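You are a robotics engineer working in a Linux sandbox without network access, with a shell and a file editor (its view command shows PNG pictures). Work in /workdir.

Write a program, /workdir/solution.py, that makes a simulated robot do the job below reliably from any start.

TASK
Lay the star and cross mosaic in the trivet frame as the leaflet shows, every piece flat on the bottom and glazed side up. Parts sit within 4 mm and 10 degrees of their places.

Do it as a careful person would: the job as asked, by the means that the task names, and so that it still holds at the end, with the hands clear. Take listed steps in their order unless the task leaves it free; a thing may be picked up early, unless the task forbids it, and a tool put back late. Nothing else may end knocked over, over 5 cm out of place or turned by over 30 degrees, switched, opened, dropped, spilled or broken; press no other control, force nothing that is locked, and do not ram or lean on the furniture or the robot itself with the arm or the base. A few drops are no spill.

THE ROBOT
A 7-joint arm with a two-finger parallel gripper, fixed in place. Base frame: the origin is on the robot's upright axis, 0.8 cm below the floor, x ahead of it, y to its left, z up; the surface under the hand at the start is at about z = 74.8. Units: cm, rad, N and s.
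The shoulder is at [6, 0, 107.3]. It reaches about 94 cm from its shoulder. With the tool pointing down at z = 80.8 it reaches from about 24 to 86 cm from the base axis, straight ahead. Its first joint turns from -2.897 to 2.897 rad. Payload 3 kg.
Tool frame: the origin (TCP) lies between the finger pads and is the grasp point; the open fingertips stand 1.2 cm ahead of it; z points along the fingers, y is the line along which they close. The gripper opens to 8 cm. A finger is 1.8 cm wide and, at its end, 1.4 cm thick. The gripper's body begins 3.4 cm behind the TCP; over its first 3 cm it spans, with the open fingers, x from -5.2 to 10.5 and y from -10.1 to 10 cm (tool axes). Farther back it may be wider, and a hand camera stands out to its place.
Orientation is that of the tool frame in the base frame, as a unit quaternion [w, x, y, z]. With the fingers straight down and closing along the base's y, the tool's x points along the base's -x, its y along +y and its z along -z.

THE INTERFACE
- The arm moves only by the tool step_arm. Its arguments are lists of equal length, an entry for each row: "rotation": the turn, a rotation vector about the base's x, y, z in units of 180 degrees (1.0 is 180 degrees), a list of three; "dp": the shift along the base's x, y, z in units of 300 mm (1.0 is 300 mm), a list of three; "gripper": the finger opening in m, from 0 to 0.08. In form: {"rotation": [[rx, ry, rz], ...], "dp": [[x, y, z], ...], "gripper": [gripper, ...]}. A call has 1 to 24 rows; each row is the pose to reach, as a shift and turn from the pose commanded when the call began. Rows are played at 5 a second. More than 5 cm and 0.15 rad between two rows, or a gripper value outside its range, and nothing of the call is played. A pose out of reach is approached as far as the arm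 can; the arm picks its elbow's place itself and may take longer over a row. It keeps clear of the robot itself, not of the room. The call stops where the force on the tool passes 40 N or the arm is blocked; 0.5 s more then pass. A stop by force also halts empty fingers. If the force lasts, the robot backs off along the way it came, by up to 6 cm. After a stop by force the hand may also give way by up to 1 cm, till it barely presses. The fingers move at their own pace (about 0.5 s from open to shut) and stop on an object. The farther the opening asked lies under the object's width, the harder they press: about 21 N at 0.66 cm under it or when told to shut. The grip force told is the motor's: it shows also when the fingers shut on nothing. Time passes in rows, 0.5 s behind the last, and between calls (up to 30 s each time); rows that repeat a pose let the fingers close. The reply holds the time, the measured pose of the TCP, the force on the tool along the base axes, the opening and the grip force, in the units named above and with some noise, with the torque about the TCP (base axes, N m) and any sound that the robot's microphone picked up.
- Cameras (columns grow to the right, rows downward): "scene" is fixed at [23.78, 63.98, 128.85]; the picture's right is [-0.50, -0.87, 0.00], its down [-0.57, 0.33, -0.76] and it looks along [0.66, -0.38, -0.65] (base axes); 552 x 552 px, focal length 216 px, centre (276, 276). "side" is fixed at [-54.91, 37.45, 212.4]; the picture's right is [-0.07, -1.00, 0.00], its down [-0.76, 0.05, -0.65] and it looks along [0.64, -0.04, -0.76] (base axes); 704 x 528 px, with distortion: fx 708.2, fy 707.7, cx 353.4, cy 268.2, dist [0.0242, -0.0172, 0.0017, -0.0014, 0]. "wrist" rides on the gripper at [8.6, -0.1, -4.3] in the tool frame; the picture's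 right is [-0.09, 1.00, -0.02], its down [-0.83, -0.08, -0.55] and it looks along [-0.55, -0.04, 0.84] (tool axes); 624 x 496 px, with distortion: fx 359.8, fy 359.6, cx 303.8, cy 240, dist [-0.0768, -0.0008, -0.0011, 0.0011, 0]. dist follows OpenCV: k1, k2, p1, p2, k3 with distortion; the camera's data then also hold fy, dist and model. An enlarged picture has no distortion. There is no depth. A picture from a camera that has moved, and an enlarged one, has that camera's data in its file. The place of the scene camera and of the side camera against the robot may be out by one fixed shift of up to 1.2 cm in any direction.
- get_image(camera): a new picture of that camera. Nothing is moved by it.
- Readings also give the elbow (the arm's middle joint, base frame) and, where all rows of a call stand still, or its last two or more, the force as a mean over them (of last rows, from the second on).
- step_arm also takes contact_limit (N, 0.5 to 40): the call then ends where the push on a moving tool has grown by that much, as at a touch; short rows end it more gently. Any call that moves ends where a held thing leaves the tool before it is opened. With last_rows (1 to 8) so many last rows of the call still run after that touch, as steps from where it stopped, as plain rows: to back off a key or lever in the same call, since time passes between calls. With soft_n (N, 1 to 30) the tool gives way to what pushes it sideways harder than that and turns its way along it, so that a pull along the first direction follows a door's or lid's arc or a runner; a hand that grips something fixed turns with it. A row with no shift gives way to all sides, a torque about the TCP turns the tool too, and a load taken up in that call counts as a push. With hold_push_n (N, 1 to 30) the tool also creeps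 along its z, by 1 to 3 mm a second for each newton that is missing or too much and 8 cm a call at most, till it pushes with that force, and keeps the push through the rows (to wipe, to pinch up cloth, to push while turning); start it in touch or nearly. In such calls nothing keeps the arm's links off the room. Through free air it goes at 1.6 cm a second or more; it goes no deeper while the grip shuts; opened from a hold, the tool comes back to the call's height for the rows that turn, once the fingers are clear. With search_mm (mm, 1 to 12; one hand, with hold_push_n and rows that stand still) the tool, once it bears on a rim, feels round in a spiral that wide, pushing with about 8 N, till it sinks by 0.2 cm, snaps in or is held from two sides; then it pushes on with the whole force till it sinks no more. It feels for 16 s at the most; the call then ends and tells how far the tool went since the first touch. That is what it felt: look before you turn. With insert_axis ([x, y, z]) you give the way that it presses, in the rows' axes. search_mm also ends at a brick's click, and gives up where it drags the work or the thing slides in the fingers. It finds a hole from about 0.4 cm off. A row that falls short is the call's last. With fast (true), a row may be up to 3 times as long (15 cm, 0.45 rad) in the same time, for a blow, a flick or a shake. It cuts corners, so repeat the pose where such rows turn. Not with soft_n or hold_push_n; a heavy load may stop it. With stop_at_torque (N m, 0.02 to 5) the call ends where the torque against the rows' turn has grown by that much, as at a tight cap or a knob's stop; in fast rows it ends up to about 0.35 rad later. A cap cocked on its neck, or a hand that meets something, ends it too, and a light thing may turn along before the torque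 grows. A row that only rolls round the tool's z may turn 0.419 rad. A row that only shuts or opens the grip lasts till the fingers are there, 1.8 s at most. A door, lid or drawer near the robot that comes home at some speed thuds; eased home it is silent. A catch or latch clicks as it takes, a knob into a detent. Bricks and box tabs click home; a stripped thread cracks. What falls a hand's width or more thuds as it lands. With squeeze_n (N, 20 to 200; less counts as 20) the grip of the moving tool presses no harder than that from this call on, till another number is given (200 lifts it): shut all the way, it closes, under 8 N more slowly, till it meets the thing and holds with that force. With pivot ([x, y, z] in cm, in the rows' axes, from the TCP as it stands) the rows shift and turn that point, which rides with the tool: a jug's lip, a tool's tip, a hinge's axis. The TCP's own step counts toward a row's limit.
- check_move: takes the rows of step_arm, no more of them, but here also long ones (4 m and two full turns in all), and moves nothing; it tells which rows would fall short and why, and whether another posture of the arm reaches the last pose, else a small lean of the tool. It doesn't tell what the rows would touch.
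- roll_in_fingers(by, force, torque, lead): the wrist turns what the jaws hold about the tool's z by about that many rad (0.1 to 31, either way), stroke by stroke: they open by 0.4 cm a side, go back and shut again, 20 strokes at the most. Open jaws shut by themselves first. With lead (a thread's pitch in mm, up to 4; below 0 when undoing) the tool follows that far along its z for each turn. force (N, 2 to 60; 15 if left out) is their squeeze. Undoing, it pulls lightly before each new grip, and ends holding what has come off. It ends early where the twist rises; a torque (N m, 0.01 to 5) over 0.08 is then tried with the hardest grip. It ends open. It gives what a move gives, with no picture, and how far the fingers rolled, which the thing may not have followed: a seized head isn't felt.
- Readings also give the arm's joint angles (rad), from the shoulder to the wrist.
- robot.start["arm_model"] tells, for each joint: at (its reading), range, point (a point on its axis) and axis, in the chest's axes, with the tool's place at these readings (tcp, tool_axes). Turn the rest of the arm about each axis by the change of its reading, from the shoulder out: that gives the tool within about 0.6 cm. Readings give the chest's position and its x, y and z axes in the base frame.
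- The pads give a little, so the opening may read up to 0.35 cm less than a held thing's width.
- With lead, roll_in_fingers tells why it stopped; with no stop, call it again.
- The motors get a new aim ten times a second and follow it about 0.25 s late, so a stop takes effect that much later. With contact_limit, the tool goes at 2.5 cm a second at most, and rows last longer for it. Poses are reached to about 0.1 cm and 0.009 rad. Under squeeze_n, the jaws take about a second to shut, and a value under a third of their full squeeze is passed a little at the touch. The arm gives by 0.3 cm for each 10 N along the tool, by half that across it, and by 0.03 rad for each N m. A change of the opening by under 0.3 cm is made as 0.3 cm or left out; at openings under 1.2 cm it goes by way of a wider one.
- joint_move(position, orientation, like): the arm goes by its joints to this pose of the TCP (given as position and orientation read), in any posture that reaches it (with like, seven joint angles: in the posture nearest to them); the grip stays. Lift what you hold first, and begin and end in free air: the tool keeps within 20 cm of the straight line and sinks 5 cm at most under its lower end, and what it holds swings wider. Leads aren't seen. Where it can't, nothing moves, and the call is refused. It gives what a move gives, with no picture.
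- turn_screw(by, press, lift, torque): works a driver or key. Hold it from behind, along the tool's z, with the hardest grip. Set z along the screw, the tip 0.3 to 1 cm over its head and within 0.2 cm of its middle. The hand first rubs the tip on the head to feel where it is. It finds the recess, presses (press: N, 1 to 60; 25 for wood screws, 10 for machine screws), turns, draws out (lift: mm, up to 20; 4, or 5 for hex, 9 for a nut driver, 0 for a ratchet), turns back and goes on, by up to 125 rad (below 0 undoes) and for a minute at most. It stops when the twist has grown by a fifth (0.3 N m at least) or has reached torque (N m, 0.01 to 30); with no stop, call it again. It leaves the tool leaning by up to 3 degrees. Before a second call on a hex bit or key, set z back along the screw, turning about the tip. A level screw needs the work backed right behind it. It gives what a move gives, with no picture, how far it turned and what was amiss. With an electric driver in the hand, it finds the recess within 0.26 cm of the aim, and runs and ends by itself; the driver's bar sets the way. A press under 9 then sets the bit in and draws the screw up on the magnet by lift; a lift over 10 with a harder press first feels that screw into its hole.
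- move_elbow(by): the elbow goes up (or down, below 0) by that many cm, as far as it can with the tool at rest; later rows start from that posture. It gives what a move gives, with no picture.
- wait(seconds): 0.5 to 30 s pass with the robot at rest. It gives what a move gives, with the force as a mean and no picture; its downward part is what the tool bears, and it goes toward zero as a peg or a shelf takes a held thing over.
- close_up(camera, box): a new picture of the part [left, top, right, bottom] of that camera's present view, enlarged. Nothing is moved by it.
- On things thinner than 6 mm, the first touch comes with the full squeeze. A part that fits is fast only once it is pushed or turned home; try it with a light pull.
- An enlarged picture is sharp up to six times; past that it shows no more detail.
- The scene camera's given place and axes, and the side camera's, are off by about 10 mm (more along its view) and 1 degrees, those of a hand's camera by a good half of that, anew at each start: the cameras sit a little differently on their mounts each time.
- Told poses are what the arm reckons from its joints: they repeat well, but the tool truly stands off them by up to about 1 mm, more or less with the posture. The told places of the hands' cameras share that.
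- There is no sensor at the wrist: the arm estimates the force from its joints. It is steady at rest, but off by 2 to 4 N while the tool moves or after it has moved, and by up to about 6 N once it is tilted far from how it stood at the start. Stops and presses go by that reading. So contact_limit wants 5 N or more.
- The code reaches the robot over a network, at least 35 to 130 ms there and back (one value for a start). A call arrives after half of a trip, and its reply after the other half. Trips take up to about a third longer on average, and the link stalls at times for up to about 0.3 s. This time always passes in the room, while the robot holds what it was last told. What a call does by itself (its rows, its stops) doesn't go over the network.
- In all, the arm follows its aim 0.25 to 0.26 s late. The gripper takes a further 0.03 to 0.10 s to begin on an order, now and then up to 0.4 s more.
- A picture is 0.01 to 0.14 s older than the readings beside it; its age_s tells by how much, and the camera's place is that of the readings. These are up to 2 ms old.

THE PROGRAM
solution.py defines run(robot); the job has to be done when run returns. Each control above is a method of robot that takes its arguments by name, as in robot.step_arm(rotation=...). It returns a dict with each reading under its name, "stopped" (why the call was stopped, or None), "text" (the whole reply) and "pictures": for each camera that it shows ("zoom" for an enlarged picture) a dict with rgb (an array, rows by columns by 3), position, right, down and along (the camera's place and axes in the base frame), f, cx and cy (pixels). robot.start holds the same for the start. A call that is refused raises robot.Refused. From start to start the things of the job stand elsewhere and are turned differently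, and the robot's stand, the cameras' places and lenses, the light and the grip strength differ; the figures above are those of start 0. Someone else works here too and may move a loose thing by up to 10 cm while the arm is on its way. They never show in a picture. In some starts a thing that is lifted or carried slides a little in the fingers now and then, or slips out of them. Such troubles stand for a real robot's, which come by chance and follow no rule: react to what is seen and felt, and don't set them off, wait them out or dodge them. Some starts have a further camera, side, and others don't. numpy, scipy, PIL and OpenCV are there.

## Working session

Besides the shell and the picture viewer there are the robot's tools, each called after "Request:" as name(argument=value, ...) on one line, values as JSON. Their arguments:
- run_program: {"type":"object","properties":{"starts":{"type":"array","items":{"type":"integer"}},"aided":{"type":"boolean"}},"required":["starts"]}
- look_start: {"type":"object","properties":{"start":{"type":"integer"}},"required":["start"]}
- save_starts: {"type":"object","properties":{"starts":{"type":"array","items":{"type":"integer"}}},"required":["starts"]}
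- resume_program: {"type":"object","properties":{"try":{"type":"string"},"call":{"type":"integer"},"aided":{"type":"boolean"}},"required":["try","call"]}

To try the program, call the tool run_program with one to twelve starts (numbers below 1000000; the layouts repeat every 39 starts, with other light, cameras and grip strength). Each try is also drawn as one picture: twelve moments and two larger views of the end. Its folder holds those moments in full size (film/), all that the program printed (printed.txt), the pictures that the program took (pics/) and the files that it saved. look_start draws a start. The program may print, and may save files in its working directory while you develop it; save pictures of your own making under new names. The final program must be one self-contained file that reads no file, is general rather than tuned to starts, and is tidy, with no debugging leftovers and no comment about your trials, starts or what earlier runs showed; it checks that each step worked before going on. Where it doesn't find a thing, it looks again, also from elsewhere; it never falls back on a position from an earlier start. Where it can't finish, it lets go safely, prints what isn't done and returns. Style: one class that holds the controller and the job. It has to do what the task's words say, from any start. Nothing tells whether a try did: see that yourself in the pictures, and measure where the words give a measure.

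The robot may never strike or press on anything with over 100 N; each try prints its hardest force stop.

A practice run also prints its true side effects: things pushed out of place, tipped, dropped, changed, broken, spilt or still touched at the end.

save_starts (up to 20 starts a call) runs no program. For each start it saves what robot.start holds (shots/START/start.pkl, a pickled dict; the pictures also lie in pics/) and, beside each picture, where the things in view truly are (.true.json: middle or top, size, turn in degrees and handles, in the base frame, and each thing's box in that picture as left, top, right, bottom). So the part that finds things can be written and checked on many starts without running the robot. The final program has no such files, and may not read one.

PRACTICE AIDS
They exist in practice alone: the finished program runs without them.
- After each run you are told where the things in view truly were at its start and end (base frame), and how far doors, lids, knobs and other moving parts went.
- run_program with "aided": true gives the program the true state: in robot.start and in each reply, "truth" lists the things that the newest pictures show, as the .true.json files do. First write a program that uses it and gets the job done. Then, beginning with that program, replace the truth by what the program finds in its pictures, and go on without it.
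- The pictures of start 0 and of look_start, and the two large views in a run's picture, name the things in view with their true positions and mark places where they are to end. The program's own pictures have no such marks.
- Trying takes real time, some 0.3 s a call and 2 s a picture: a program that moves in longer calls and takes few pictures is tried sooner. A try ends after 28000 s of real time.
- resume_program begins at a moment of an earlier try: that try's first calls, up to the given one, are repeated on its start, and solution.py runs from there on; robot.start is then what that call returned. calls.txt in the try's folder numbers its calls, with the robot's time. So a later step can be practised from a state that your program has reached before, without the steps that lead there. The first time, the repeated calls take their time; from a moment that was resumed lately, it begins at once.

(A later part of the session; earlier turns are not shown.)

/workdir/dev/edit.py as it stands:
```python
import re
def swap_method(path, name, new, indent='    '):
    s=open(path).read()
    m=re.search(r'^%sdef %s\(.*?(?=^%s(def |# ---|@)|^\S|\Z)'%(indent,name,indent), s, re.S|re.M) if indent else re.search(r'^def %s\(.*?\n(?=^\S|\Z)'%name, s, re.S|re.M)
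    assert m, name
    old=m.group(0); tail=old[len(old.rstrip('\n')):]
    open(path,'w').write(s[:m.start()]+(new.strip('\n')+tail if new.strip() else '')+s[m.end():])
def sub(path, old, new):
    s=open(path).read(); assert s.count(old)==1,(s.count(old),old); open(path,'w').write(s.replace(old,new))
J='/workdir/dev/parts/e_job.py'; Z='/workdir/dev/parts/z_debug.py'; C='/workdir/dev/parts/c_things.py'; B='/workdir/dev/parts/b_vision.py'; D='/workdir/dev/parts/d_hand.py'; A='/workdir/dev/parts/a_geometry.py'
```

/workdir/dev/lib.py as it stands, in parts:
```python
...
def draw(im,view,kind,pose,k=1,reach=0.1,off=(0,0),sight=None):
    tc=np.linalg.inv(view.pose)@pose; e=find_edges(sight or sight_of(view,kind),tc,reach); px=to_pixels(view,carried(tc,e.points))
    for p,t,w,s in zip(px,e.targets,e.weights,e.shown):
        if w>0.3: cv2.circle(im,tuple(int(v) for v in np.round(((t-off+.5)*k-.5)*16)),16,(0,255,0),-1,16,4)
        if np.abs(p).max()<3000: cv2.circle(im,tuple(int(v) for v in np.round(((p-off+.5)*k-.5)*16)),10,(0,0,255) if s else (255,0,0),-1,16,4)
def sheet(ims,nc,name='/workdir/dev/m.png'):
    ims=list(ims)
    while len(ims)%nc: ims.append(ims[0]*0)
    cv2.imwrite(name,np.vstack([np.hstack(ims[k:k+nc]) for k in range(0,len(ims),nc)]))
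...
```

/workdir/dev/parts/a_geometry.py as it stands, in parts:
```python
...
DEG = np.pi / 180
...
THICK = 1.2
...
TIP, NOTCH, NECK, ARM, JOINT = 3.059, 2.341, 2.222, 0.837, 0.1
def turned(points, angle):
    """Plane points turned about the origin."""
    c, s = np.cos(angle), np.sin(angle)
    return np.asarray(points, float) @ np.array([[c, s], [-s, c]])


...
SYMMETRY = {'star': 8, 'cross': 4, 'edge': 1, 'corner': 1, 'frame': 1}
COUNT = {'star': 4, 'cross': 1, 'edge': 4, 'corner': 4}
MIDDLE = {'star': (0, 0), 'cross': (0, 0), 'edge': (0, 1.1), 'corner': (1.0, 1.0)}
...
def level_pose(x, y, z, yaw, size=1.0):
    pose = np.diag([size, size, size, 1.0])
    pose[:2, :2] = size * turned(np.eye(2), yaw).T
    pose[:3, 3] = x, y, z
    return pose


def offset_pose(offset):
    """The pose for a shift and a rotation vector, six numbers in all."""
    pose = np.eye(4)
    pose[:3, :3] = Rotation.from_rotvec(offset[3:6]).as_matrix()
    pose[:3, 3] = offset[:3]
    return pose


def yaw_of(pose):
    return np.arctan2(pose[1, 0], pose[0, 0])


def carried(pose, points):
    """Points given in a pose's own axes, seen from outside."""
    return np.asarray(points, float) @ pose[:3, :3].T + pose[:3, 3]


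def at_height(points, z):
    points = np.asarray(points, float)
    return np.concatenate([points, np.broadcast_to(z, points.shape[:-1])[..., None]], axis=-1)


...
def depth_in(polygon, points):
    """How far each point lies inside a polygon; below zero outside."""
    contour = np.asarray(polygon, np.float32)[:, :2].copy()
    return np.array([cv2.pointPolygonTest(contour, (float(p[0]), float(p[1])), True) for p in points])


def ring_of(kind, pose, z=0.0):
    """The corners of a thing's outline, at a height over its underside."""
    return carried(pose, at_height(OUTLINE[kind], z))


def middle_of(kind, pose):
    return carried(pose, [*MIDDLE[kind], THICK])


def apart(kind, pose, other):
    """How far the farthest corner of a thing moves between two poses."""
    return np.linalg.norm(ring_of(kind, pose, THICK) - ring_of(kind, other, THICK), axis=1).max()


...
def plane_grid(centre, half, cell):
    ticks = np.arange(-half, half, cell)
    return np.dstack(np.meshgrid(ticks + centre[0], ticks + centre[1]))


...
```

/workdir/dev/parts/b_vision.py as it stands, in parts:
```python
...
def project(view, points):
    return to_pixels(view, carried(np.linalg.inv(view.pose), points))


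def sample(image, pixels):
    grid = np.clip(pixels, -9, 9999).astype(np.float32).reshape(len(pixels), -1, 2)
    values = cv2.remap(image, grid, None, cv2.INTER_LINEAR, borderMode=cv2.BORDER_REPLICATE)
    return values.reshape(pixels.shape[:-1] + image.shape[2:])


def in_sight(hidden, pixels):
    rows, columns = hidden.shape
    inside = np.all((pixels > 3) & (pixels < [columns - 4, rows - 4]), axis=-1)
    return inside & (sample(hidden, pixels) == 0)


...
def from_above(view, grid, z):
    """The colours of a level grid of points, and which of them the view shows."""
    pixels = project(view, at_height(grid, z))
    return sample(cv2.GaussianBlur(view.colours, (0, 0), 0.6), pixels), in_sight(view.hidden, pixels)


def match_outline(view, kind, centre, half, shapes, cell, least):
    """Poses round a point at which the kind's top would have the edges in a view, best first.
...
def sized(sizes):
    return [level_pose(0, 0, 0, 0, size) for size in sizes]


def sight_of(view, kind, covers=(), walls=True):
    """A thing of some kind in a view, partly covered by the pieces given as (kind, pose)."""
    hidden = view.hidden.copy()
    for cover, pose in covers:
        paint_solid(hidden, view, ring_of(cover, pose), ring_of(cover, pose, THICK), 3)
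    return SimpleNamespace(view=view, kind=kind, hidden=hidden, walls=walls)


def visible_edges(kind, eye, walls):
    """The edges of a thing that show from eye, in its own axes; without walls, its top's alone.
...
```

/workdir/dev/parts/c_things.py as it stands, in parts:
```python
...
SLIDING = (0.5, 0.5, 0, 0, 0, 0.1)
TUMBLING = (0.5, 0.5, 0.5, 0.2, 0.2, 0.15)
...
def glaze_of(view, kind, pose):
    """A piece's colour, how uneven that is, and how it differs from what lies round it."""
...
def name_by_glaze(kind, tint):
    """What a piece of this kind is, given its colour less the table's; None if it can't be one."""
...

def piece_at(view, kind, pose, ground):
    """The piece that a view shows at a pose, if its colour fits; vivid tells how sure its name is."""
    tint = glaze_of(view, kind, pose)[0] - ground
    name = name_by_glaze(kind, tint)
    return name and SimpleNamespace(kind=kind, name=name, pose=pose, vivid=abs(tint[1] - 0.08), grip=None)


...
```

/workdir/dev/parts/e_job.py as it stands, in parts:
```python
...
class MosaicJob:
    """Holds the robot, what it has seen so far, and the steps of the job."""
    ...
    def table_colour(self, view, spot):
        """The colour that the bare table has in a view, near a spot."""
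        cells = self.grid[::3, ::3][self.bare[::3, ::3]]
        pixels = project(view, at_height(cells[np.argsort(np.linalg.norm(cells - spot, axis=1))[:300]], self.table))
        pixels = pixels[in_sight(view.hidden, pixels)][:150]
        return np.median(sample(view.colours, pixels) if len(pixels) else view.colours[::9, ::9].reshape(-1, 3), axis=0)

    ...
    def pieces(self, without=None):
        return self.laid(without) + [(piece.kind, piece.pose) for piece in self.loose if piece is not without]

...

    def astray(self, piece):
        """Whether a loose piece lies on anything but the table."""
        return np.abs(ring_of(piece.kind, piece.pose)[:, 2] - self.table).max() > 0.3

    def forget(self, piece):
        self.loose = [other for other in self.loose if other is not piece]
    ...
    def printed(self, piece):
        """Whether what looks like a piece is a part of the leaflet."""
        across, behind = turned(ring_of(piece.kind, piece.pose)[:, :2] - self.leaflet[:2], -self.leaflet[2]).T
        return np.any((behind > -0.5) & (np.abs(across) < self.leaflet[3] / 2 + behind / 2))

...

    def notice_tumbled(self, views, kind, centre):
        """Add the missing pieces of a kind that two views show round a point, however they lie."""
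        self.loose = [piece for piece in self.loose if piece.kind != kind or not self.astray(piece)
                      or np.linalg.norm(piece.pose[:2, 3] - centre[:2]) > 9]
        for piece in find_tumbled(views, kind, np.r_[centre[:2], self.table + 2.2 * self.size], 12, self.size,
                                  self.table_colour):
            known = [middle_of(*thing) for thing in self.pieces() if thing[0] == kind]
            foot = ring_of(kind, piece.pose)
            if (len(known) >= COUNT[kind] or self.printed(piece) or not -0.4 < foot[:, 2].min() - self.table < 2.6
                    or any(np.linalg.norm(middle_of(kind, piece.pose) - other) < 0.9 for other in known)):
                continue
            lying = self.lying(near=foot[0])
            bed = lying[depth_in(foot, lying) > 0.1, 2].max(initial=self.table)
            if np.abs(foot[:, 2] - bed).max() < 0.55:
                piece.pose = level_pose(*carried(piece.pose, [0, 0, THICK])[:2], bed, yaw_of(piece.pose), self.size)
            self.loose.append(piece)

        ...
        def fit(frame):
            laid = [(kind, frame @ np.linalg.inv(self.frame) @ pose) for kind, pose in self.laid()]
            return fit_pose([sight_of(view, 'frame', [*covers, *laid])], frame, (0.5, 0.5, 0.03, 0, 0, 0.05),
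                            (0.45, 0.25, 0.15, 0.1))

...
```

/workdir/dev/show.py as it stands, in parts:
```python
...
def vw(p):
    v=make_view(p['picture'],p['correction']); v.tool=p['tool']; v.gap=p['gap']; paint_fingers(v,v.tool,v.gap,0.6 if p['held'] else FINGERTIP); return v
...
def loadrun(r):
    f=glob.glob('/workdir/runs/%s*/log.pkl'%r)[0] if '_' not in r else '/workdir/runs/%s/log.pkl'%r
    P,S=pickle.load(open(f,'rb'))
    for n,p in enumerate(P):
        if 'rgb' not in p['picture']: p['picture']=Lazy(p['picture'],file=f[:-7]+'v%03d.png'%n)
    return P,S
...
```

View /workdir/dev/m.png

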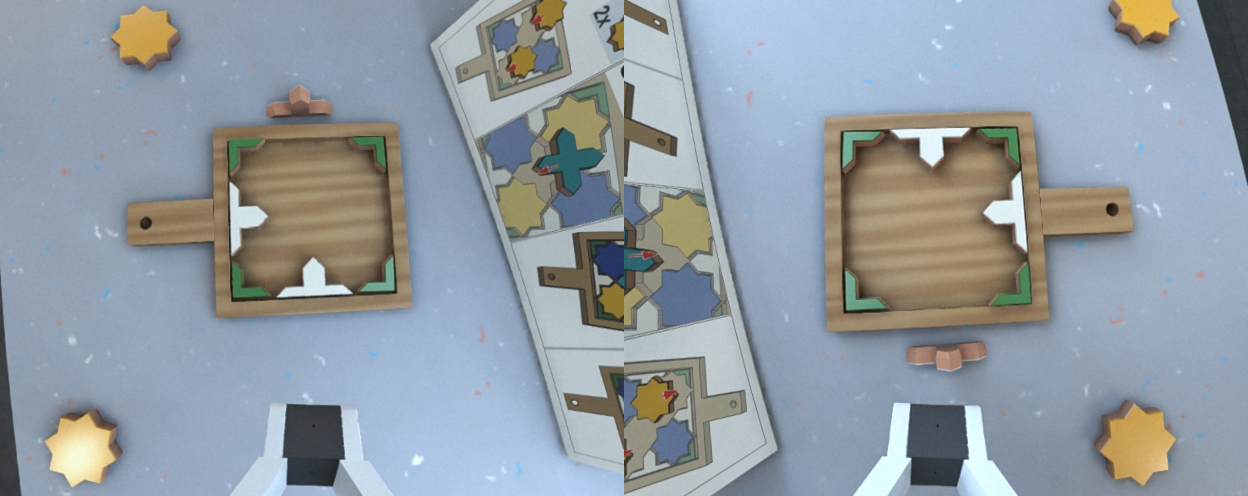

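```bash
cd /workdir && cat dev/lib.py | head -20 && cat > dev/t23.py <<'E'
exec(open('/workdir/dev/show.py').read())
np.set_printoptions(precision=2, suppress=True, linewidth=200)
def planes(run,i,c,z):
    P,S=loadrun(run); v=vw(P[i]); g=plane_grid(c,12,0.1)
    col,sh=from_above(v,g,S['table']+z); t=cv2.medianBlur(col,5)-S['wood']
    k=np.linalg.norm(g-c,axis=2)<0.35
    print(run,i,'wood',S['wood'],'table',np.median(col.reshape(-1,3),axis=0)-S['wood'],'clay',np.median(t[k],axis=0))
    rgb=sample(P[i]['picture']['rgb'],project(v,at_height(g,S['table']+z)))[...,::-1]
    m=((t[...,1]>-0.3)&(t[...,2]<-0.08)).astype(np.uint8)*255
    return np.vstack([rgb,cv2.cvtColor(np.clip(128+t[...,2]*600,0,255).astype(np.uint8),cv2.COLOR_GRAY2BGR),np.dstack([m]*3)])
cv2.imwrite('dev/m.png',np.hstack([planes('028_start64',64,(64.5,4.6),1.4),planes('028_start64',78,(64.5,4.6),1.4),planes('021_start46',57,(56.1,42.8),1.4),planes('021_start46',71,(56.1,42.8),1.4)]))
# wall colours of laid edges against the wood, over runs
for f in sorted(glob.glob('runs/02[28]_*/log.pkl')):
    r=f.split('/')[1]; P,S=loadrun(r); out=[]
    for p in P:
        if p['held'] and p['held'][0] in('star','cross','edge') and p['picture']['f']>500 and len(out)<6:
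            v=vw(p); pose=p['tool']@p['held'][1]; eye=carried(np.linalg.inv(pose),v.pose[:3,3])
            pts,ways,faces=visible_edges(p['held'][0],eye,True); w=faces[np.abs(faces[:,2]-0.55*THICK)<1e-6]
            px=project(v,carried(pose,w)); px=px[in_sight(v.hidden,px)]
            if len(px)>10: out.append(np.median(sample(v.colours,px),axis=0))
    if out: print(r,'wood',S['wood'],'wall-wood',np.median(out,axis=0)-S['wood'], 'table-wood', np.median(vw(P[10]).colours[150:300,200:400].reshape(-1,3),axis=0)-S['wood'])
E
python dev/t23.py
```

```text
import glob,pickle,time,json,sys
for _f in sorted(glob.glob('/workdir/dev/parts/[a-y]_*.py')): exec(compile(open(_f).read(),_f,'exec'))
STARTS=[1,3,5,7,12,20,22,28,29,31,36,37]
def load(n): return pickle.load(open(f'/workdir/runs/007_start{n}/log.pkl','rb'))
def pic(o): return list(o['pictures'].values())[0]
def truth(n): return json.load(open(f'/workdir/shots/{n%39}/pics/000_scene.true.json'))['things']
def true_frame(T):
    t=[t for t in T if t['name']=='trivet frame'][0]; s=t['size'][1]/22.4; y=t['yaw']*DEG
    c=np.array(t['centre'][:2])+turned([0,3.5*s],y); return c[0],c[1],t['foot_top_z'][0],y,s
def true_pieces(T,s):
    out=[]
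    for t in T:
        if t['name'].endswith(' piece') and t['name'].split()[0] in OUTLINE:
            k=t['name'].split()[0]; y=t['yaw']*DEG
            c=np.array(t['centre'][:2])-turned(np.array({'edge':(0,1.58),'corner':(1.53,1.53)}.get(k,(0,0)))*s,y); out.append((k,c[0],c[1],y))
    return out
def draw(im,view,kind,pose,k=1,reach=0.1,off=(0,0),sight=None):
    tc=np.linalg.inv(view.pose)@pose; e=find_edges(sight or sight_of(view,kind),tc,reach); px=to_pixels(view,carried(tc,e.points))
    for p,t,w,s in zip(px,e.targets,e.weights,e.shown):
        if w>0.3: cv2.circle(im,tuple(int(v) for v in np.round(((t-off+.5)*k-.5)*16)),16,(0,255,0),-1,16,4)
028_start64 64 wood [4.97 0.38 0.  ] table [-0.02 -0.56 -0.04] clay [-0.09  0.13 -0.05]
028_start64 78 wood [4.97 0.38 0.  ] table [ 0.03 -0.58 -0.04] clay [-0.02  0.1  -0.05]
021_start46 57 wood [4.96 0.34 0.08] table [ 0.16 -0.53 -0.08] clay [-0.26 -0.   -0.16]
021_start46 71 wood [4.96 0.34 0.08] table [ 0.13 -0.52 -0.08] clay [ 0.1   0.   -0.14]
022_start48 wood [5.09 0.42 0.11] wall-wood [-0.41  0.1  -0.18] table-wood [ 0.1  -0.52 -0.11]
022_start50 wood [5.05 0.62 0.04] wall-wood [-0.53 -0.15  0.03] table-wood [-0.7  -0.52 -0.1 ]
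022_start51 wood [4.96 0.48 0.16] wall-wood [-0.34  0.12 -0.27] table-wood [-0.74 -0.39 -0.13]
022_start52 wood [5.03 0.57 0.27] wall-wood [-0.44 -0.02 -0.34] table-wood [-0.19 -0.55 -0.2 ]
022_start53 wood [ 4.96  0.37 -0.  ] wall-wood [-0.39  0.14  0.02] table-wood [-0.07 -0.48 -0.1 ]
022_start54 wood [4.97 0.47 0.18] wall-wood [-0.41  0.03 -0.28] table-wood [-0.25 -0.48 -0.15]
022_start55 wood [4.91 0.51 0.12] wall-wood [-0.42  0.07 -0.1 ] table-wood [-0.21 -0.57 -0.2 ]
022_start56 wood [4.99 0.42 0.02] wall-wood [-0.62  0.26  0.03] table-wood [-0.72 -0.3  -0.11]Traceback (most recent call last):
  File "/workdir/dev/t23.py", line 19, in <module>
    px=project(v,carried(pose,w)); px=px[in_sight(v.hidden,px)]
                                         ~~~~~~~~^^^^^^^^^^^^^
  File "/workdir/dev/parts/b_vision.py", line 46, in in_sight
    return inside & (sample(hidden, pixels) == 0)
                     ~~~~~~^^^^^^^^^^^^^^^^
  File "/workdir/dev/parts/b_vision.py", line 38, in sample
    grid = np.clip(pixels, -9, 9999).astype(np.float32).reshape(len(pixels), -1, 2)
ValueError: cannot reshape array of size 0 into shape (0,newaxis,2)
```

View /workdir/dev/m.png

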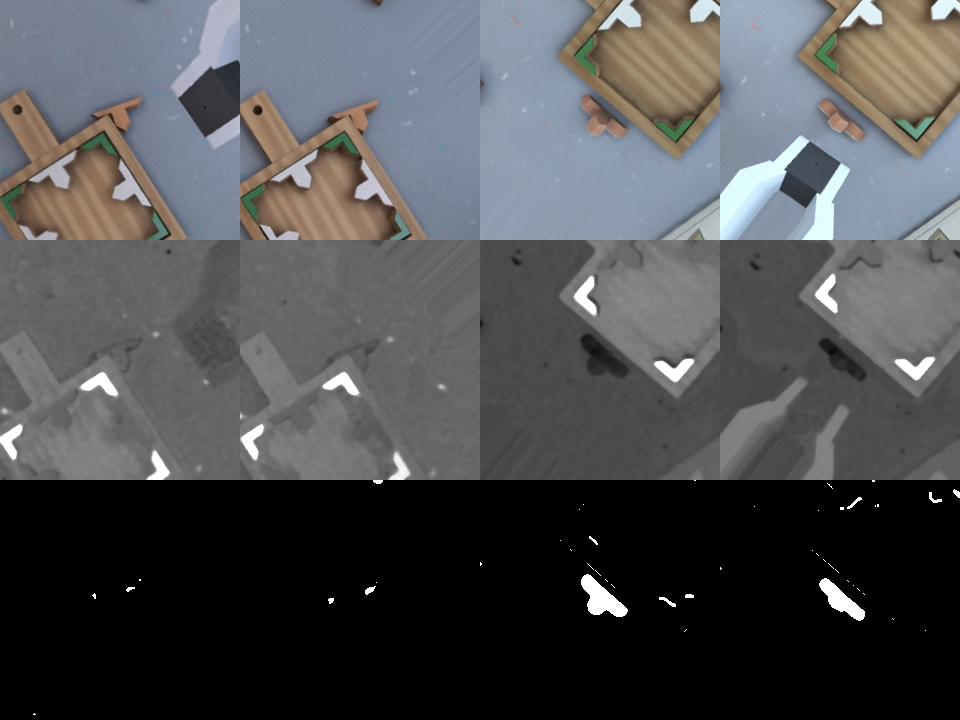

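```bash
cd /workdir && mkdir -p dev/old/v7 && cp dev/parts/* dev/old/v7/ && python - <<'E'
exec(open('dev/edit.py').read())
# ---- perception
swap_method(C,'piece_at','''
def loose_piece(name, pose, up='glaze', vivid=0.0):
    """A piece with its glaze, foot or wall up; vivid tells how sure its name is."""
    return SimpleNamespace(kind=name.split()[-1], name=name, pose=pose, up=up, vivid=vivid, grip=None)


def piece_at(view, kind, pose, ground):
    """The piece that a view shows at a pose, if its colour fits."""
    tint = glaze_of(view, kind, pose)[0] - ground
    name = name_by_glaze(kind, tint)
    return name and loose_piece(name, pose, vivid=abs(tint[1] - 0.08))
''',indent='')
swap_method(C,'find_tumbled','''
def find_tumbled(views, kind, centre, half, size, likely):
    """Likely poses of a piece round a point, at any height and tilt, best first. The first view is a steep one."""
    shapes = sized([size])
    shapes += [offset_pose([0, 0, 0, *turned([35 * DEG, 0], axis * DEG), 0]) @ shapes[0] for axis in (0, 45, 90, 135)]
    sights = [sight_of(view, kind, walls=False) for view in views]
    matches = list(filter(likely, match_outline(views[0], kind, centre, half, shapes, 0.14, 0.4)[:200]))
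    mirror = np.diag([1, 1, -1, 1])
    found = []
    for match in matches[:12]:
        top = middle_of(kind, match)
        other_way = level_pose(0, 0, 2 * top[2], 0) @ mirror @ match @ level_pose(0, 0, 2 * THICK, 0) @ mirror
        ray = (views[0].pose[:3, 3] - top) / (views[0].pose[2, 3] - top[2])
        fits = [fit_pose(sights, level_pose(*(rise * ray), 0) @ pose, TUMBLING, (0.45, 0.35, 0.25, 0.15))
                for rise in (-1, 0, 1) for pose in (match, other_way)[:1 + (apart(kind, match, other_way) > 0.1)]]
        pose, seen, agree = fit_pose(sights, max(fits, key=lambda fit: fit[2])[0], TUMBLING, (0.4, 0.25, 0.15, 0.1))
        if seen > 0.6 and agree > 0.72 and likely(pose):
            found.append((agree, pose))
    return [pose for _, pose in sorted(found, key=lambda fit: -fit[0])]


def find_clay(views, grid, z, allowed, wood):
    """The points of the largest patch, at most a half piece's size, that is as warm as wood in all views."""
    for view in views:
        colours, shown = from_above(view, grid, z)
        allowed = allowed & shown & (colours[..., 1] > wood[1] - 0.22)
    labels, count = ndimage.label(ndimage.binary_opening(allowed, np.ones((3, 3))))
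    patches = [grid[labels == label + 1] for label in range(count)]
    cell = np.linalg.norm(grid[0, 1] - grid[0, 0])
    return max((patch for patch in patches if 1 < len(patch) * cell ** 2 < 12), key=len, default=None)
''',indent='')
swap_method(J,'notice_tumbled','''
    def bedded(self, kind, pose):
        """A pose that is nearly flat on what lies under it, made quite so."""
        foot = ring_of(kind, pose)
        lying = self.lying(near=foot[0])
        bed = lying[depth_in(foot, lying) > 0.1, 2].max(initial=self.table)
        if np.abs(foot[:, 2] - bed).max() > 0.55:
            return pose
        return level_pose(*carried(pose, [0, 0, THICK])[:2], bed, yaw_of(pose), self.size)

    def missing(self, kind):
        return sum(other == kind for other, _ in self.pieces()) < COUNT[kind]

    def notice_tumbled(self, views, kind, centre):
        """Add the missing pieces of a kind that two views show round a point, however they lie."""
        self.loose = [piece for piece in self.loose if piece.kind != kind or not self.astray(piece)
                      or np.linalg.norm(piece.pose[:2, 3] - centre[:2]) > 9]
        glazed = functools.partial(piece_at, views[0], kind, ground=self.table_colour(views[0], centre[:2]))
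        for pose in find_tumbled(views, kind, np.r_[centre[:2], self.table + 2.2 * self.size], 12, self.size, glazed):
            piece = glazed(pose)
            known = any(np.linalg.norm(middle_of(kind, pose) - middle_of(*thing)) < 0.9
                        for thing in self.pieces() if thing[0] == kind)
            if (self.missing(kind) and not known and not self.printed(piece)
                    and -0.4 < ring_of(kind, pose)[:, 2].min() - self.table < 2.6):
                piece.pose = self.bedded(kind, pose)
                self.loose.append(piece)
        if self.missing(kind) and SYMMETRY[kind] == 1:
            self.notice_overturned(views, kind, centre)

    def notice_overturned(self, views, kind, centre):
        """Add a small piece that shows only bare clay on the table: upside down or, failing that, on its side."""
        grid = plane_grid(centre, 14, 0.15)
        gap = cKDTree(self.lying()[:, :2]).query(grid)[0]
        allowed = (gap > 0.55) & ((gap < 3) | (self.on_map(self.bare, grid) > 0.5))
        patch = find_clay(views, grid, self.table + THICK, allowed, self.wood)
        if patch is None:
            return
        middle = np.r_[patch.mean(axis=0), self.table + THICK]
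        poses = find_tumbled(views, kind, middle, 6, self.size,
                             lambda pose: np.linalg.norm(middle_of(kind, pose) - middle) < 1.2)
        if poses:
            self.loose.append(loose_piece(kind, self.bedded(kind, poses[0]), up='foot'))
        else:
            yaw = np.angle((((patch - middle[:2]) @ [1, 1j]) ** 2).sum()) / 2
            pose = (level_pose(*middle[:2], self.table, yaw, self.size) @ offset_pose([0, 0, 0, 90 * DEG, 0, 0])
                    @ level_pose(-1.5 * MIDDLE[kind][0], -JOINT, -THICK / 2, 0))
            self.loose.append(loose_piece(kind, pose, up='wall'))
''')
swap_method(J,'inland','''
    def on_map(self, values, points):
        """Values that are given on the grid of the table, at some points."""
        return sample(values.astype(np.float32, copy=False), (np.asarray(points)[..., :2] - self.grid[0, 0]) / 0.5)

    def inland(self, points):
        """How far points lie within the table's edges."""
        return self.on_map(self.margin, points)
''')
swap_method(J,'astray','''
    def astray(self, piece):
        """Whether a loose piece lies in any other way than on its foot on the table."""
        return piece.up != 'glaze' or np.abs(ring_of(piece.kind, piece.pose)[:, 2] - self.table).max() > 0.3
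''')
E
cat > dev/t24.py <<'E'
exec(open('/workdir/dev/show.py').read())
np.set_printoptions(precision=2, suppress=True, linewidth=200)
def job_at(run,i):
    P,S=loadrun(run); j=MosaicJob.__new__(MosaicJob); vars(j).update(S)
    for p in j.loose: p.up='glaze'
    return j,P
_fp=fit_pose; R=[]
def fit_pose(s,p,sp,re):
    r=_fp(s,p,sp,re)
    if re==(0.4, 0.25, 0.15, 0.1): R.append(round(r[2],2))
    return r
for run,kind in (('028_start64','edge'),('021_start46','edge')):
    import re
    j,P=job_at(run,0); L=open(f'runs/{run}/log.txt').read(); keep=list(j.loose)
    for m in re.finditer(r'notice_tumbled \[view(\d+), view(\d+)\] %s \[\s*(\S+)\s+(\S+)'%kind,L):
        a,b=int(m[1]),int(m[2]); j.loose=list(keep); R.clear(); t=time.time()
        j.notice_overturned([vw(P[a]),vw(P[b])],kind,np.array([float(m[3]),float(m[4])]))
        new=j.loose[len(keep):]
        print(run,a,b,[(p.up,middle_of(kind,p.pose),round(yaw_of(p.pose)/DEG),round(p.pose[2,3]-j.table,2)) for p in new],sorted(map(float,R))[::-1][:3],round(time.time()-t,1))
E
python dev/t24.py
```

```text
028_start64 64 78 [('foot', array([64.48,  3.72, 75.26]), -19, np.float64(0.0))] [0.77] 0.2
028_start64 92 93 [('foot', array([64.36,  3.82, 74.91]), -19, np.float64(-0.49))] [0.87] 0.2
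028_start64 94 108 [('wall', array([64.33,  3.4 , 75.07]), -53, np.float64(-0.1))] [0.7] 0.2
028_start64 140 154 [('wall', array([65.16,  3.89, 75.07]), 78, np.float64(-0.1))] [0.65, 0.45, 0.41] 0.4
028_start64 168 169 [('foot', array([64.52,  3.91, 75.  ]), -19, np.float64(0.02))] [0.76] 0.2
028_start64 170 184 [('wall', array([64.34,  3.43, 75.07]), -55, np.float64(-0.1))] [0.63, 0.42] 0.3
028_start64 198 199 [('foot', array([64.37,  3.8 , 75.26]), -19, np.float64(0.0))] [0.76] 0.1
028_start64 200 214 [('wall', array([64.33,  3.44, 75.07]), -56, np.float64(-0.1))] [0.7] 0.2
028_start64 228 229 [] [] 0.0
028_start64 230 244 [('foot', array([64.4 ,  3.99, 75.45]), -13, np.float64(0.18))] [0.72, 0.44] 0.3
028_start64 258 259 [] [] 0.0
028_start64 260 261 [] [] 0.0
028_start64 262 263 [] [] 0.0
028_start64 264 265 [('wall', array([65.23,  1.92, 75.07]), -16, np.float64(-0.1))] [] 0.1
028_start64 266 267 [] [] 0.0
028_start64 268 269 [] [] 0.0
021_start46 57 71 [('wall', array([56.54, 42.29, 74.2 ]), 41, np.float64(-0.1))] [0.59, 0.54, 0.5] 0.3
021_start46 85 86 [] [] 0.0
021_start46 89 90 [] [] 0.0
021_start46 97 111 [('wall', array([56.54, 42.29, 74.2 ]), 42, np.float64(-0.1))] [0.62] 0.2
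021_start46 143 157 [('wall', array([56.53, 42.29, 74.2 ]), 41, np.float64(-0.1))] [0.5] 0.1
021_start46 171 172 [] [] 0.0
021_start46 173 187 [('wall', array([56.51, 42.28, 74.2 ]), 41, np.float64(-0.1))] [0.54] 0.1
021_start46 201 202 [] [] 0.0
021_start46 203 217 [('wall', array([56.53, 42.3 , 74.2 ]), 41, np.float64(-0.1))] [0.55] 0.1
021_start46 231 232 [('wall', array([58.46, 43.71, 74.2 ]), 41, np.float64(-0.1))] [0.56] 0.2
021_start46 233 247 [('wall', array([56.56, 42.33, 74.2 ]), 41, np.float64(-0.1))] [0.57] 0.1
021_start46 261 262 [('wall', array([56.6, 42.4, 74.2]), 42, np.float64(-0.1))] [0.57] 0.1
021_start46 263 264 [] [] 0.0
021_start46 265 266 [] [] 0.0
021_start46 267 268 [] [] 0.0
021_start46 269 270 [] [] 0.0
021_start46 271 272 [] [] 0.0
```

```bash
cd /workdir && cat > dev/t25.py <<'E'
exec(open('/workdir/dev/show.py').read())
import re
np.set_printoptions(precision=2, suppress=True, linewidth=200)
G,F=GLAZE_BEVEL,FOOT_BEVEL; ims=[]
for run,kind,c in (('028_start64','edge',(64.4,3.8)),('021_start46','edge',(56.5,42.3))):
    P,S=loadrun(run); L=open(f'runs/{run}/log.txt').read()
    for m in list(re.finditer(r'notice_tumbled \[view(\d+), view(\d+)\] %s'%kind,L))[:10]:
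        views=[vw(P[int(m[1])]),vw(P[int(m[2])])]; out=[]
        M=match_outline(views[0],kind,np.r_[c,S['table']+THICK],6,sized([S['size']]),0.14,0.3)
        M=[p for p in M if np.linalg.norm(middle_of(kind,p)[:2]-c)<1.5][:3]
        if not M: continue
        for GLAZE_BEVEL,FOOT_BEVEL in ((G,F),(F,G)):
          for walls in (False,True):
            f=max((fit_pose([sight_of(v,kind,[('frame',S['frame'])],walls) for v in views],p,SLIDING,(0.3,0.2,0.15)) for p in M),key=lambda f:f[2]); out.append(f[2])
        print(run,m[1],round(f[1],2),np.array(out))
        if len(ims)<4 or (run[:3]=='021' and len(ims)<6):
            for n,v in zip((m[1],m[2]),views):
                o=(project(v,np.r_[c,S['table']+1])-50).astype(int); im=cv2.resize(P[int(n)]['picture']['rgb'][o[1]:o[1]+100,o[0]:o[0]+100,::-1],(400,400),interpolation=cv2.INTER_CUBIC)
                draw(im,v,kind,f[0],4,off=o); ims.append(im)
sheet(ims,3)
E
python dev/t25.py
```

```text
028_start64 64 0.68 [0.62 0.68 0.66 0.69]
028_start64 92 0.76 [0.65 0.65 0.78 0.78]
028_start64 94 0.68 [0.65 0.67 0.67 0.74]
028_start64 140 0.55 [0.76 0.77 0.75 0.76]
028_start64 168 0.72 [0.63 0.63 0.61 0.59]
028_start64 170 0.7 [0.64 0.66 0.62 0.62]
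028_start64 198 0.77 [0.56 0.6  0.63 0.7 ]
028_start64 200 0.7 [0.68 0.71 0.66 0.68]
028_start64 230 0.56 [0.8  0.82 0.78 0.79]
021_start46 57 0.48 [0.45 0.45 0.36 0.36]
021_start46 97 0.56 [0.47 0.46 0.44 0.42]
021_start46 143 0.68 [0.47 0.47 0.44 0.44]
021_start46 171 0.25 [0.47 0.44 0.43 0.4 ]
021_start46 173 0.61 [0.5  0.5  0.47 0.47]
021_start46 201 0.16 [0.55 0.55 0.54 0.54]
021_start46 203 0.7 [0.45 0.45 0.45 0.45]
021_start46 231 0.53 [0.49 0.45 0.45 0.44]
```

View /workdir/dev/m.png

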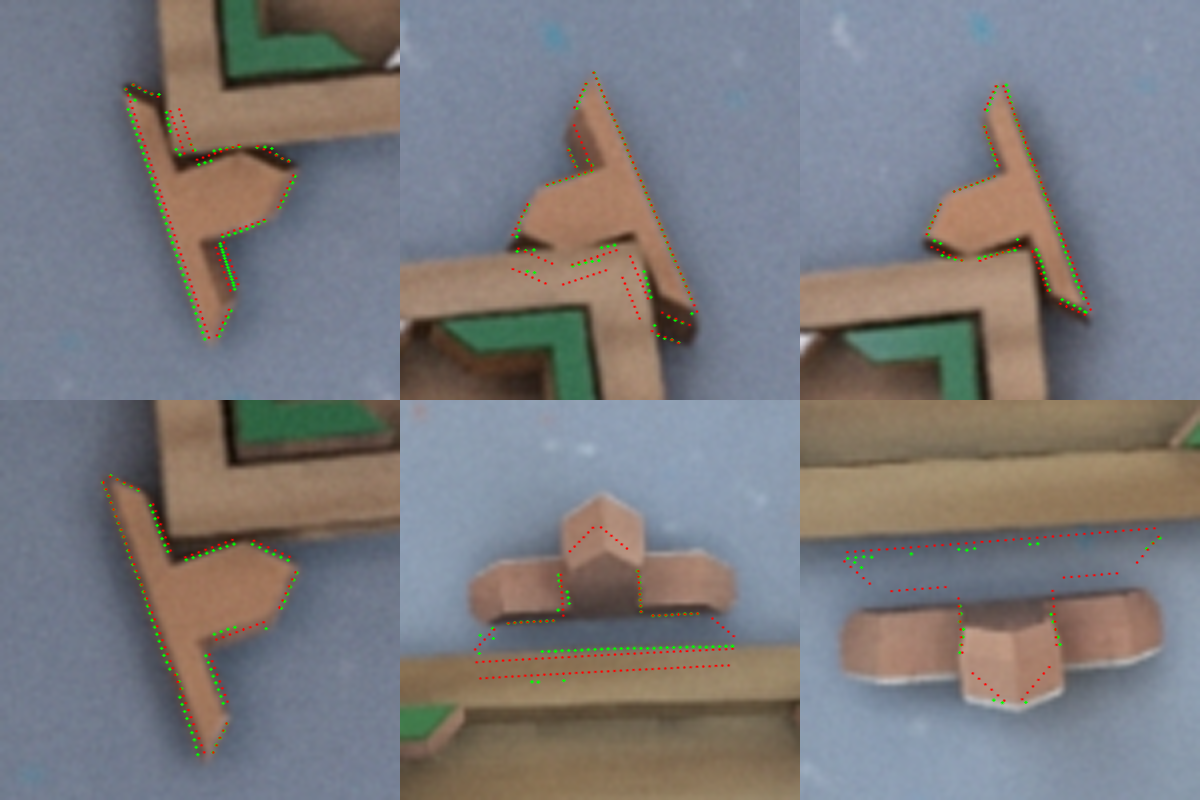

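```bash
cd /workdir && ls dev dev/parts dev/old && wc -l dev/parts/* && diff -r dev/parts dev/old/v7 | head -300
```

```text
dev:
a.png
b.png
base.py
brief.sh
calib.pkl
edit.py
flow.sh
inject.py
insp.pkl
insp.py
kick.py
leaf.py
leaf_ref.png
lib.py
m.png
m2.png
m_scene_0.jpg
m_scene_12.jpg
m_scene_24.jpg
m_scene_36.jpg
m_side_0.jpg
m_side_12.jpg
m_side_24.jpg
m_side_36.jpg
m_wrist_0.jpg
m_wrist_12.jpg
m_wrist_24.jpg
m_wrist_36.jpg
mk.sh
mkinsp.py
mont.py
old
parts
r1.pkl
r2.pkl
res.py
rows.pkl
show.py
slides.py
slides2.py
sum.py
sum2.py
t1.py
t10.py
t11.py
t12.py
t13.py
t14.py
t15.py
t16.py
t17.py
t18.py
t19.py
t2.py
t20.py
t21.py
t22.py
t23.py
t24.py
t25.py
t3.py
t4.py
t5.py
t6.py
t7.py
t8.py
t9.py
x_flip.py

dev/old:
v1
v3
v4
v6
v6_tail.py
v7

dev/parts:
a_geometry.py
b_vision.py
c_things.py
d_hand.py
e_job.py
z_debug.py
  142 dev/parts/a_geometry.py
  208 dev/parts/b_vision.py
  189 dev/parts/c_things.py
  121 dev/parts/d_hand.py
  890 dev/parts/e_job.py
   99 dev/parts/z_debug.py
 1649 total
diff -r dev/parts/c_things.py dev/old/v7/c_things.py
34,38d33
< def loose_piece(name, pose, up='glaze', vivid=0.0):
<     """A piece with its glaze, foot or wall up; vivid tells how sure its name is."""
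<     return SimpleNamespace(kind=name.split()[-1], name=name, pose=pose, up=up, vivid=vivid, grip=None)
< 
< 
40c35
<     """The piece that a view shows at a pose, if its colour fits."""
---
>     """The piece that a view shows at a pose, if its colour fits; vivid tells how sure its name is."""
43c38
<     return name and loose_piece(name, pose, vivid=abs(tint[1] - 0.08))
---
>     return name and SimpleNamespace(kind=kind, name=name, pose=pose, vivid=abs(tint[1] - 0.08), grip=None)
59,60c54,55
< def find_tumbled(views, kind, centre, half, size, likely):
<     """Likely poses of a piece round a point, at any height and tilt, best first. The first view is a steep one."""
---
> def find_tumbled(views, kind, centre, half, size, table_colour):
>     """The pieces of a kind round a point, at any height and tilt, best first. The first view is a steep one."""
62a58
>     ground = table_colour(views[0], centre[:2])
64,65c60,61
<     matches = list(filter(likely, match_outline(views[0], kind, centre, half, shapes, 0.14, 0.4)[:200]))
<     mirror = np.diag([1, 1, -1, 1])
---
>     matches = [pose for pose in match_outline(views[0], kind, centre, half, shapes, 0.14, 0.4)[:200]
>                if piece_at(views[0], kind, pose, ground)]
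69c65,66
<         other_way = level_pose(0, 0, 2 * top[2], 0) @ mirror @ match @ level_pose(0, 0, 2 * THICK, 0) @ mirror
---
>         mirror = np.diag([1, 1, -1, 1])
>         other_way = level_pose(*top, 0) @ mirror @ level_pose(*-top, 0) @ match @ level_pose(0, 0, 2 * THICK, 0) @ mirror
74,87c71,73
<         if seen > 0.6 and agree > 0.72 and likely(pose):
<             found.append((agree, pose))
<     return [pose for _, pose in sorted(found, key=lambda fit: -fit[0])]
< 
< 
< def find_clay(views, grid, z, allowed, wood):
<     """The points of the largest patch, at most a half piece's size, that is as warm as wood in all views."""
<     for view in views:
<         colours, shown = from_above(view, grid, z)
<         allowed = allowed & shown & (colours[..., 1] > wood[1] - 0.22)
<     labels, count = ndimage.label(ndimage.binary_opening(allowed, np.ones((3, 3))))
<     patches = [grid[labels == label + 1] for label in range(count)]
<     cell = np.linalg.norm(grid[0, 1] - grid[0, 0])
<     return max((patch for patch in patches if 1 < len(patch) * cell ** 2 < 12), key=len, default=None)
---
>         if seen > 0.6 and agree > 0.72:
>             found.append((agree, piece_at(views[0], kind, pose, ground)))
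>     return [piece for _, piece in sorted(found, key=lambda fit: -fit[0]) if piece]
diff -r dev/parts/e_job.py dev/old/v7/e_job.py
82,85d81
<     def on_map(self, values, points):
<         """Values that are given on the grid of the table, at some points."""
<         return sample(values.astype(np.float32, copy=False), (np.asarray(points)[..., :2] - self.grid[0, 0]) / 0.5)
< 
88c84
<         return self.on_map(self.margin, points)
---
>         return sample(self.margin, (np.asarray(points)[:, :2] - self.grid[0, 0]) / 0.5)
360,361c356,357
<         """Whether a loose piece lies in any other way than on its foot on the table."""
<         return piece.up != 'glaze' or np.abs(ring_of(piece.kind, piece.pose)[:, 2] - self.table).max() > 0.3
---
>         """Whether a loose piece lies on anything but the table."""
>         return np.abs(ring_of(piece.kind, piece.pose)[:, 2] - self.table).max() > 0.3
389,400d384
<     def bedded(self, kind, pose):
<         """A pose that is nearly flat on what lies under it, made quite so."""
<         foot = ring_of(kind, pose)
<         lying = self.lying(near=foot[0])
<         bed = lying[depth_in(foot, lying) > 0.1, 2].max(initial=self.table)
<         if np.abs(foot[:, 2] - bed).max() > 0.55:
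<             return pose
<         return level_pose(*carried(pose, [0, 0, THICK])[:2], bed, yaw_of(pose), self.size)
< 
<     def missing(self, kind):
<         return sum(other == kind for other, _ in self.pieces()) < COUNT[kind]
< 
405,434c389,400
<         glazed = functools.partial(piece_at, views[0], kind, ground=self.table_colour(views[0], centre[:2]))
<         for pose in find_tumbled(views, kind, np.r_[centre[:2], self.table + 2.2 * self.size], 12, self.size, glazed):
<             piece = glazed(pose)
<             known = any(np.linalg.norm(middle_of(kind, pose) - middle_of(*thing)) < 0.9
<                         for thing in self.pieces() if thing[0] == kind)
<             if (self.missing(kind) and not known and not self.printed(piece)
<                     and -0.4 < ring_of(kind, pose)[:, 2].min() - self.table < 2.6):
<                 piece.pose = self.bedded(kind, pose)
<                 self.loose.append(piece)
<         if self.missing(kind) and SYMMETRY[kind] == 1:
<             self.notice_overturned(views, kind, centre)
< 
<     def notice_overturned(self, views, kind, centre):
<         """Add a small piece that shows only bare clay on the table: upside down or, failing that, on its side."""
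<         grid = plane_grid(centre, 14, 0.15)
<         gap = cKDTree(self.lying()[:, :2]).query(grid)[0]
<         allowed = (gap > 0.55) & ((gap < 3) | (self.on_map(self.bare, grid) > 0.5))
<         patch = find_clay(views, grid, self.table + THICK, allowed, self.wood)
<         if patch is None:
<             return
<         middle = np.r_[patch.mean(axis=0), self.table + THICK]
<         poses = find_tumbled(views, kind, middle, 6, self.size,
<                              lambda pose: np.linalg.norm(middle_of(kind, pose) - middle) < 1.2)
<         if poses:
<             self.loose.append(loose_piece(kind, self.bedded(kind, poses[0]), up='foot'))
<         else:
<             yaw = np.angle((((patch - middle[:2]) @ [1, 1j]) ** 2).sum()) / 2
<             pose = (level_pose(*middle[:2], self.table, yaw, self.size) @ offset_pose([0, 0, 0, 90 * DEG, 0, 0])
<                     @ level_pose(-1.5 * MIDDLE[kind][0], -JOINT, -THICK / 2, 0))
<             self.loose.append(loose_piece(kind, pose, up='wall'))
---
>         for piece in find_tumbled(views, kind, np.r_[centre[:2], self.table + 2.2 * self.size], 12, self.size,
>                                   self.table_colour):
>             known = [middle_of(*thing) for thing in self.pieces() if thing[0] == kind]
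>             foot = ring_of(kind, piece.pose)
>             if (len(known) >= COUNT[kind] or self.printed(piece) or not -0.4 < foot[:, 2].min() - self.table < 2.6
>                     or any(np.linalg.norm(middle_of(kind, piece.pose) - other) < 0.9 for other in known)):
>                 continue
>             lying = self.lying(near=foot[0])
>             bed = lying[depth_in(foot, lying) > 0.1, 2].max(initial=self.table)
>             if np.abs(foot[:, 2] - bed).max() < 0.55:
>                 piece.pose = level_pose(*carried(piece.pose, [0, 0, THICK])[:2], bed, yaw_of(piece.pose), self.size)
>             self.loose.append(piece)
```

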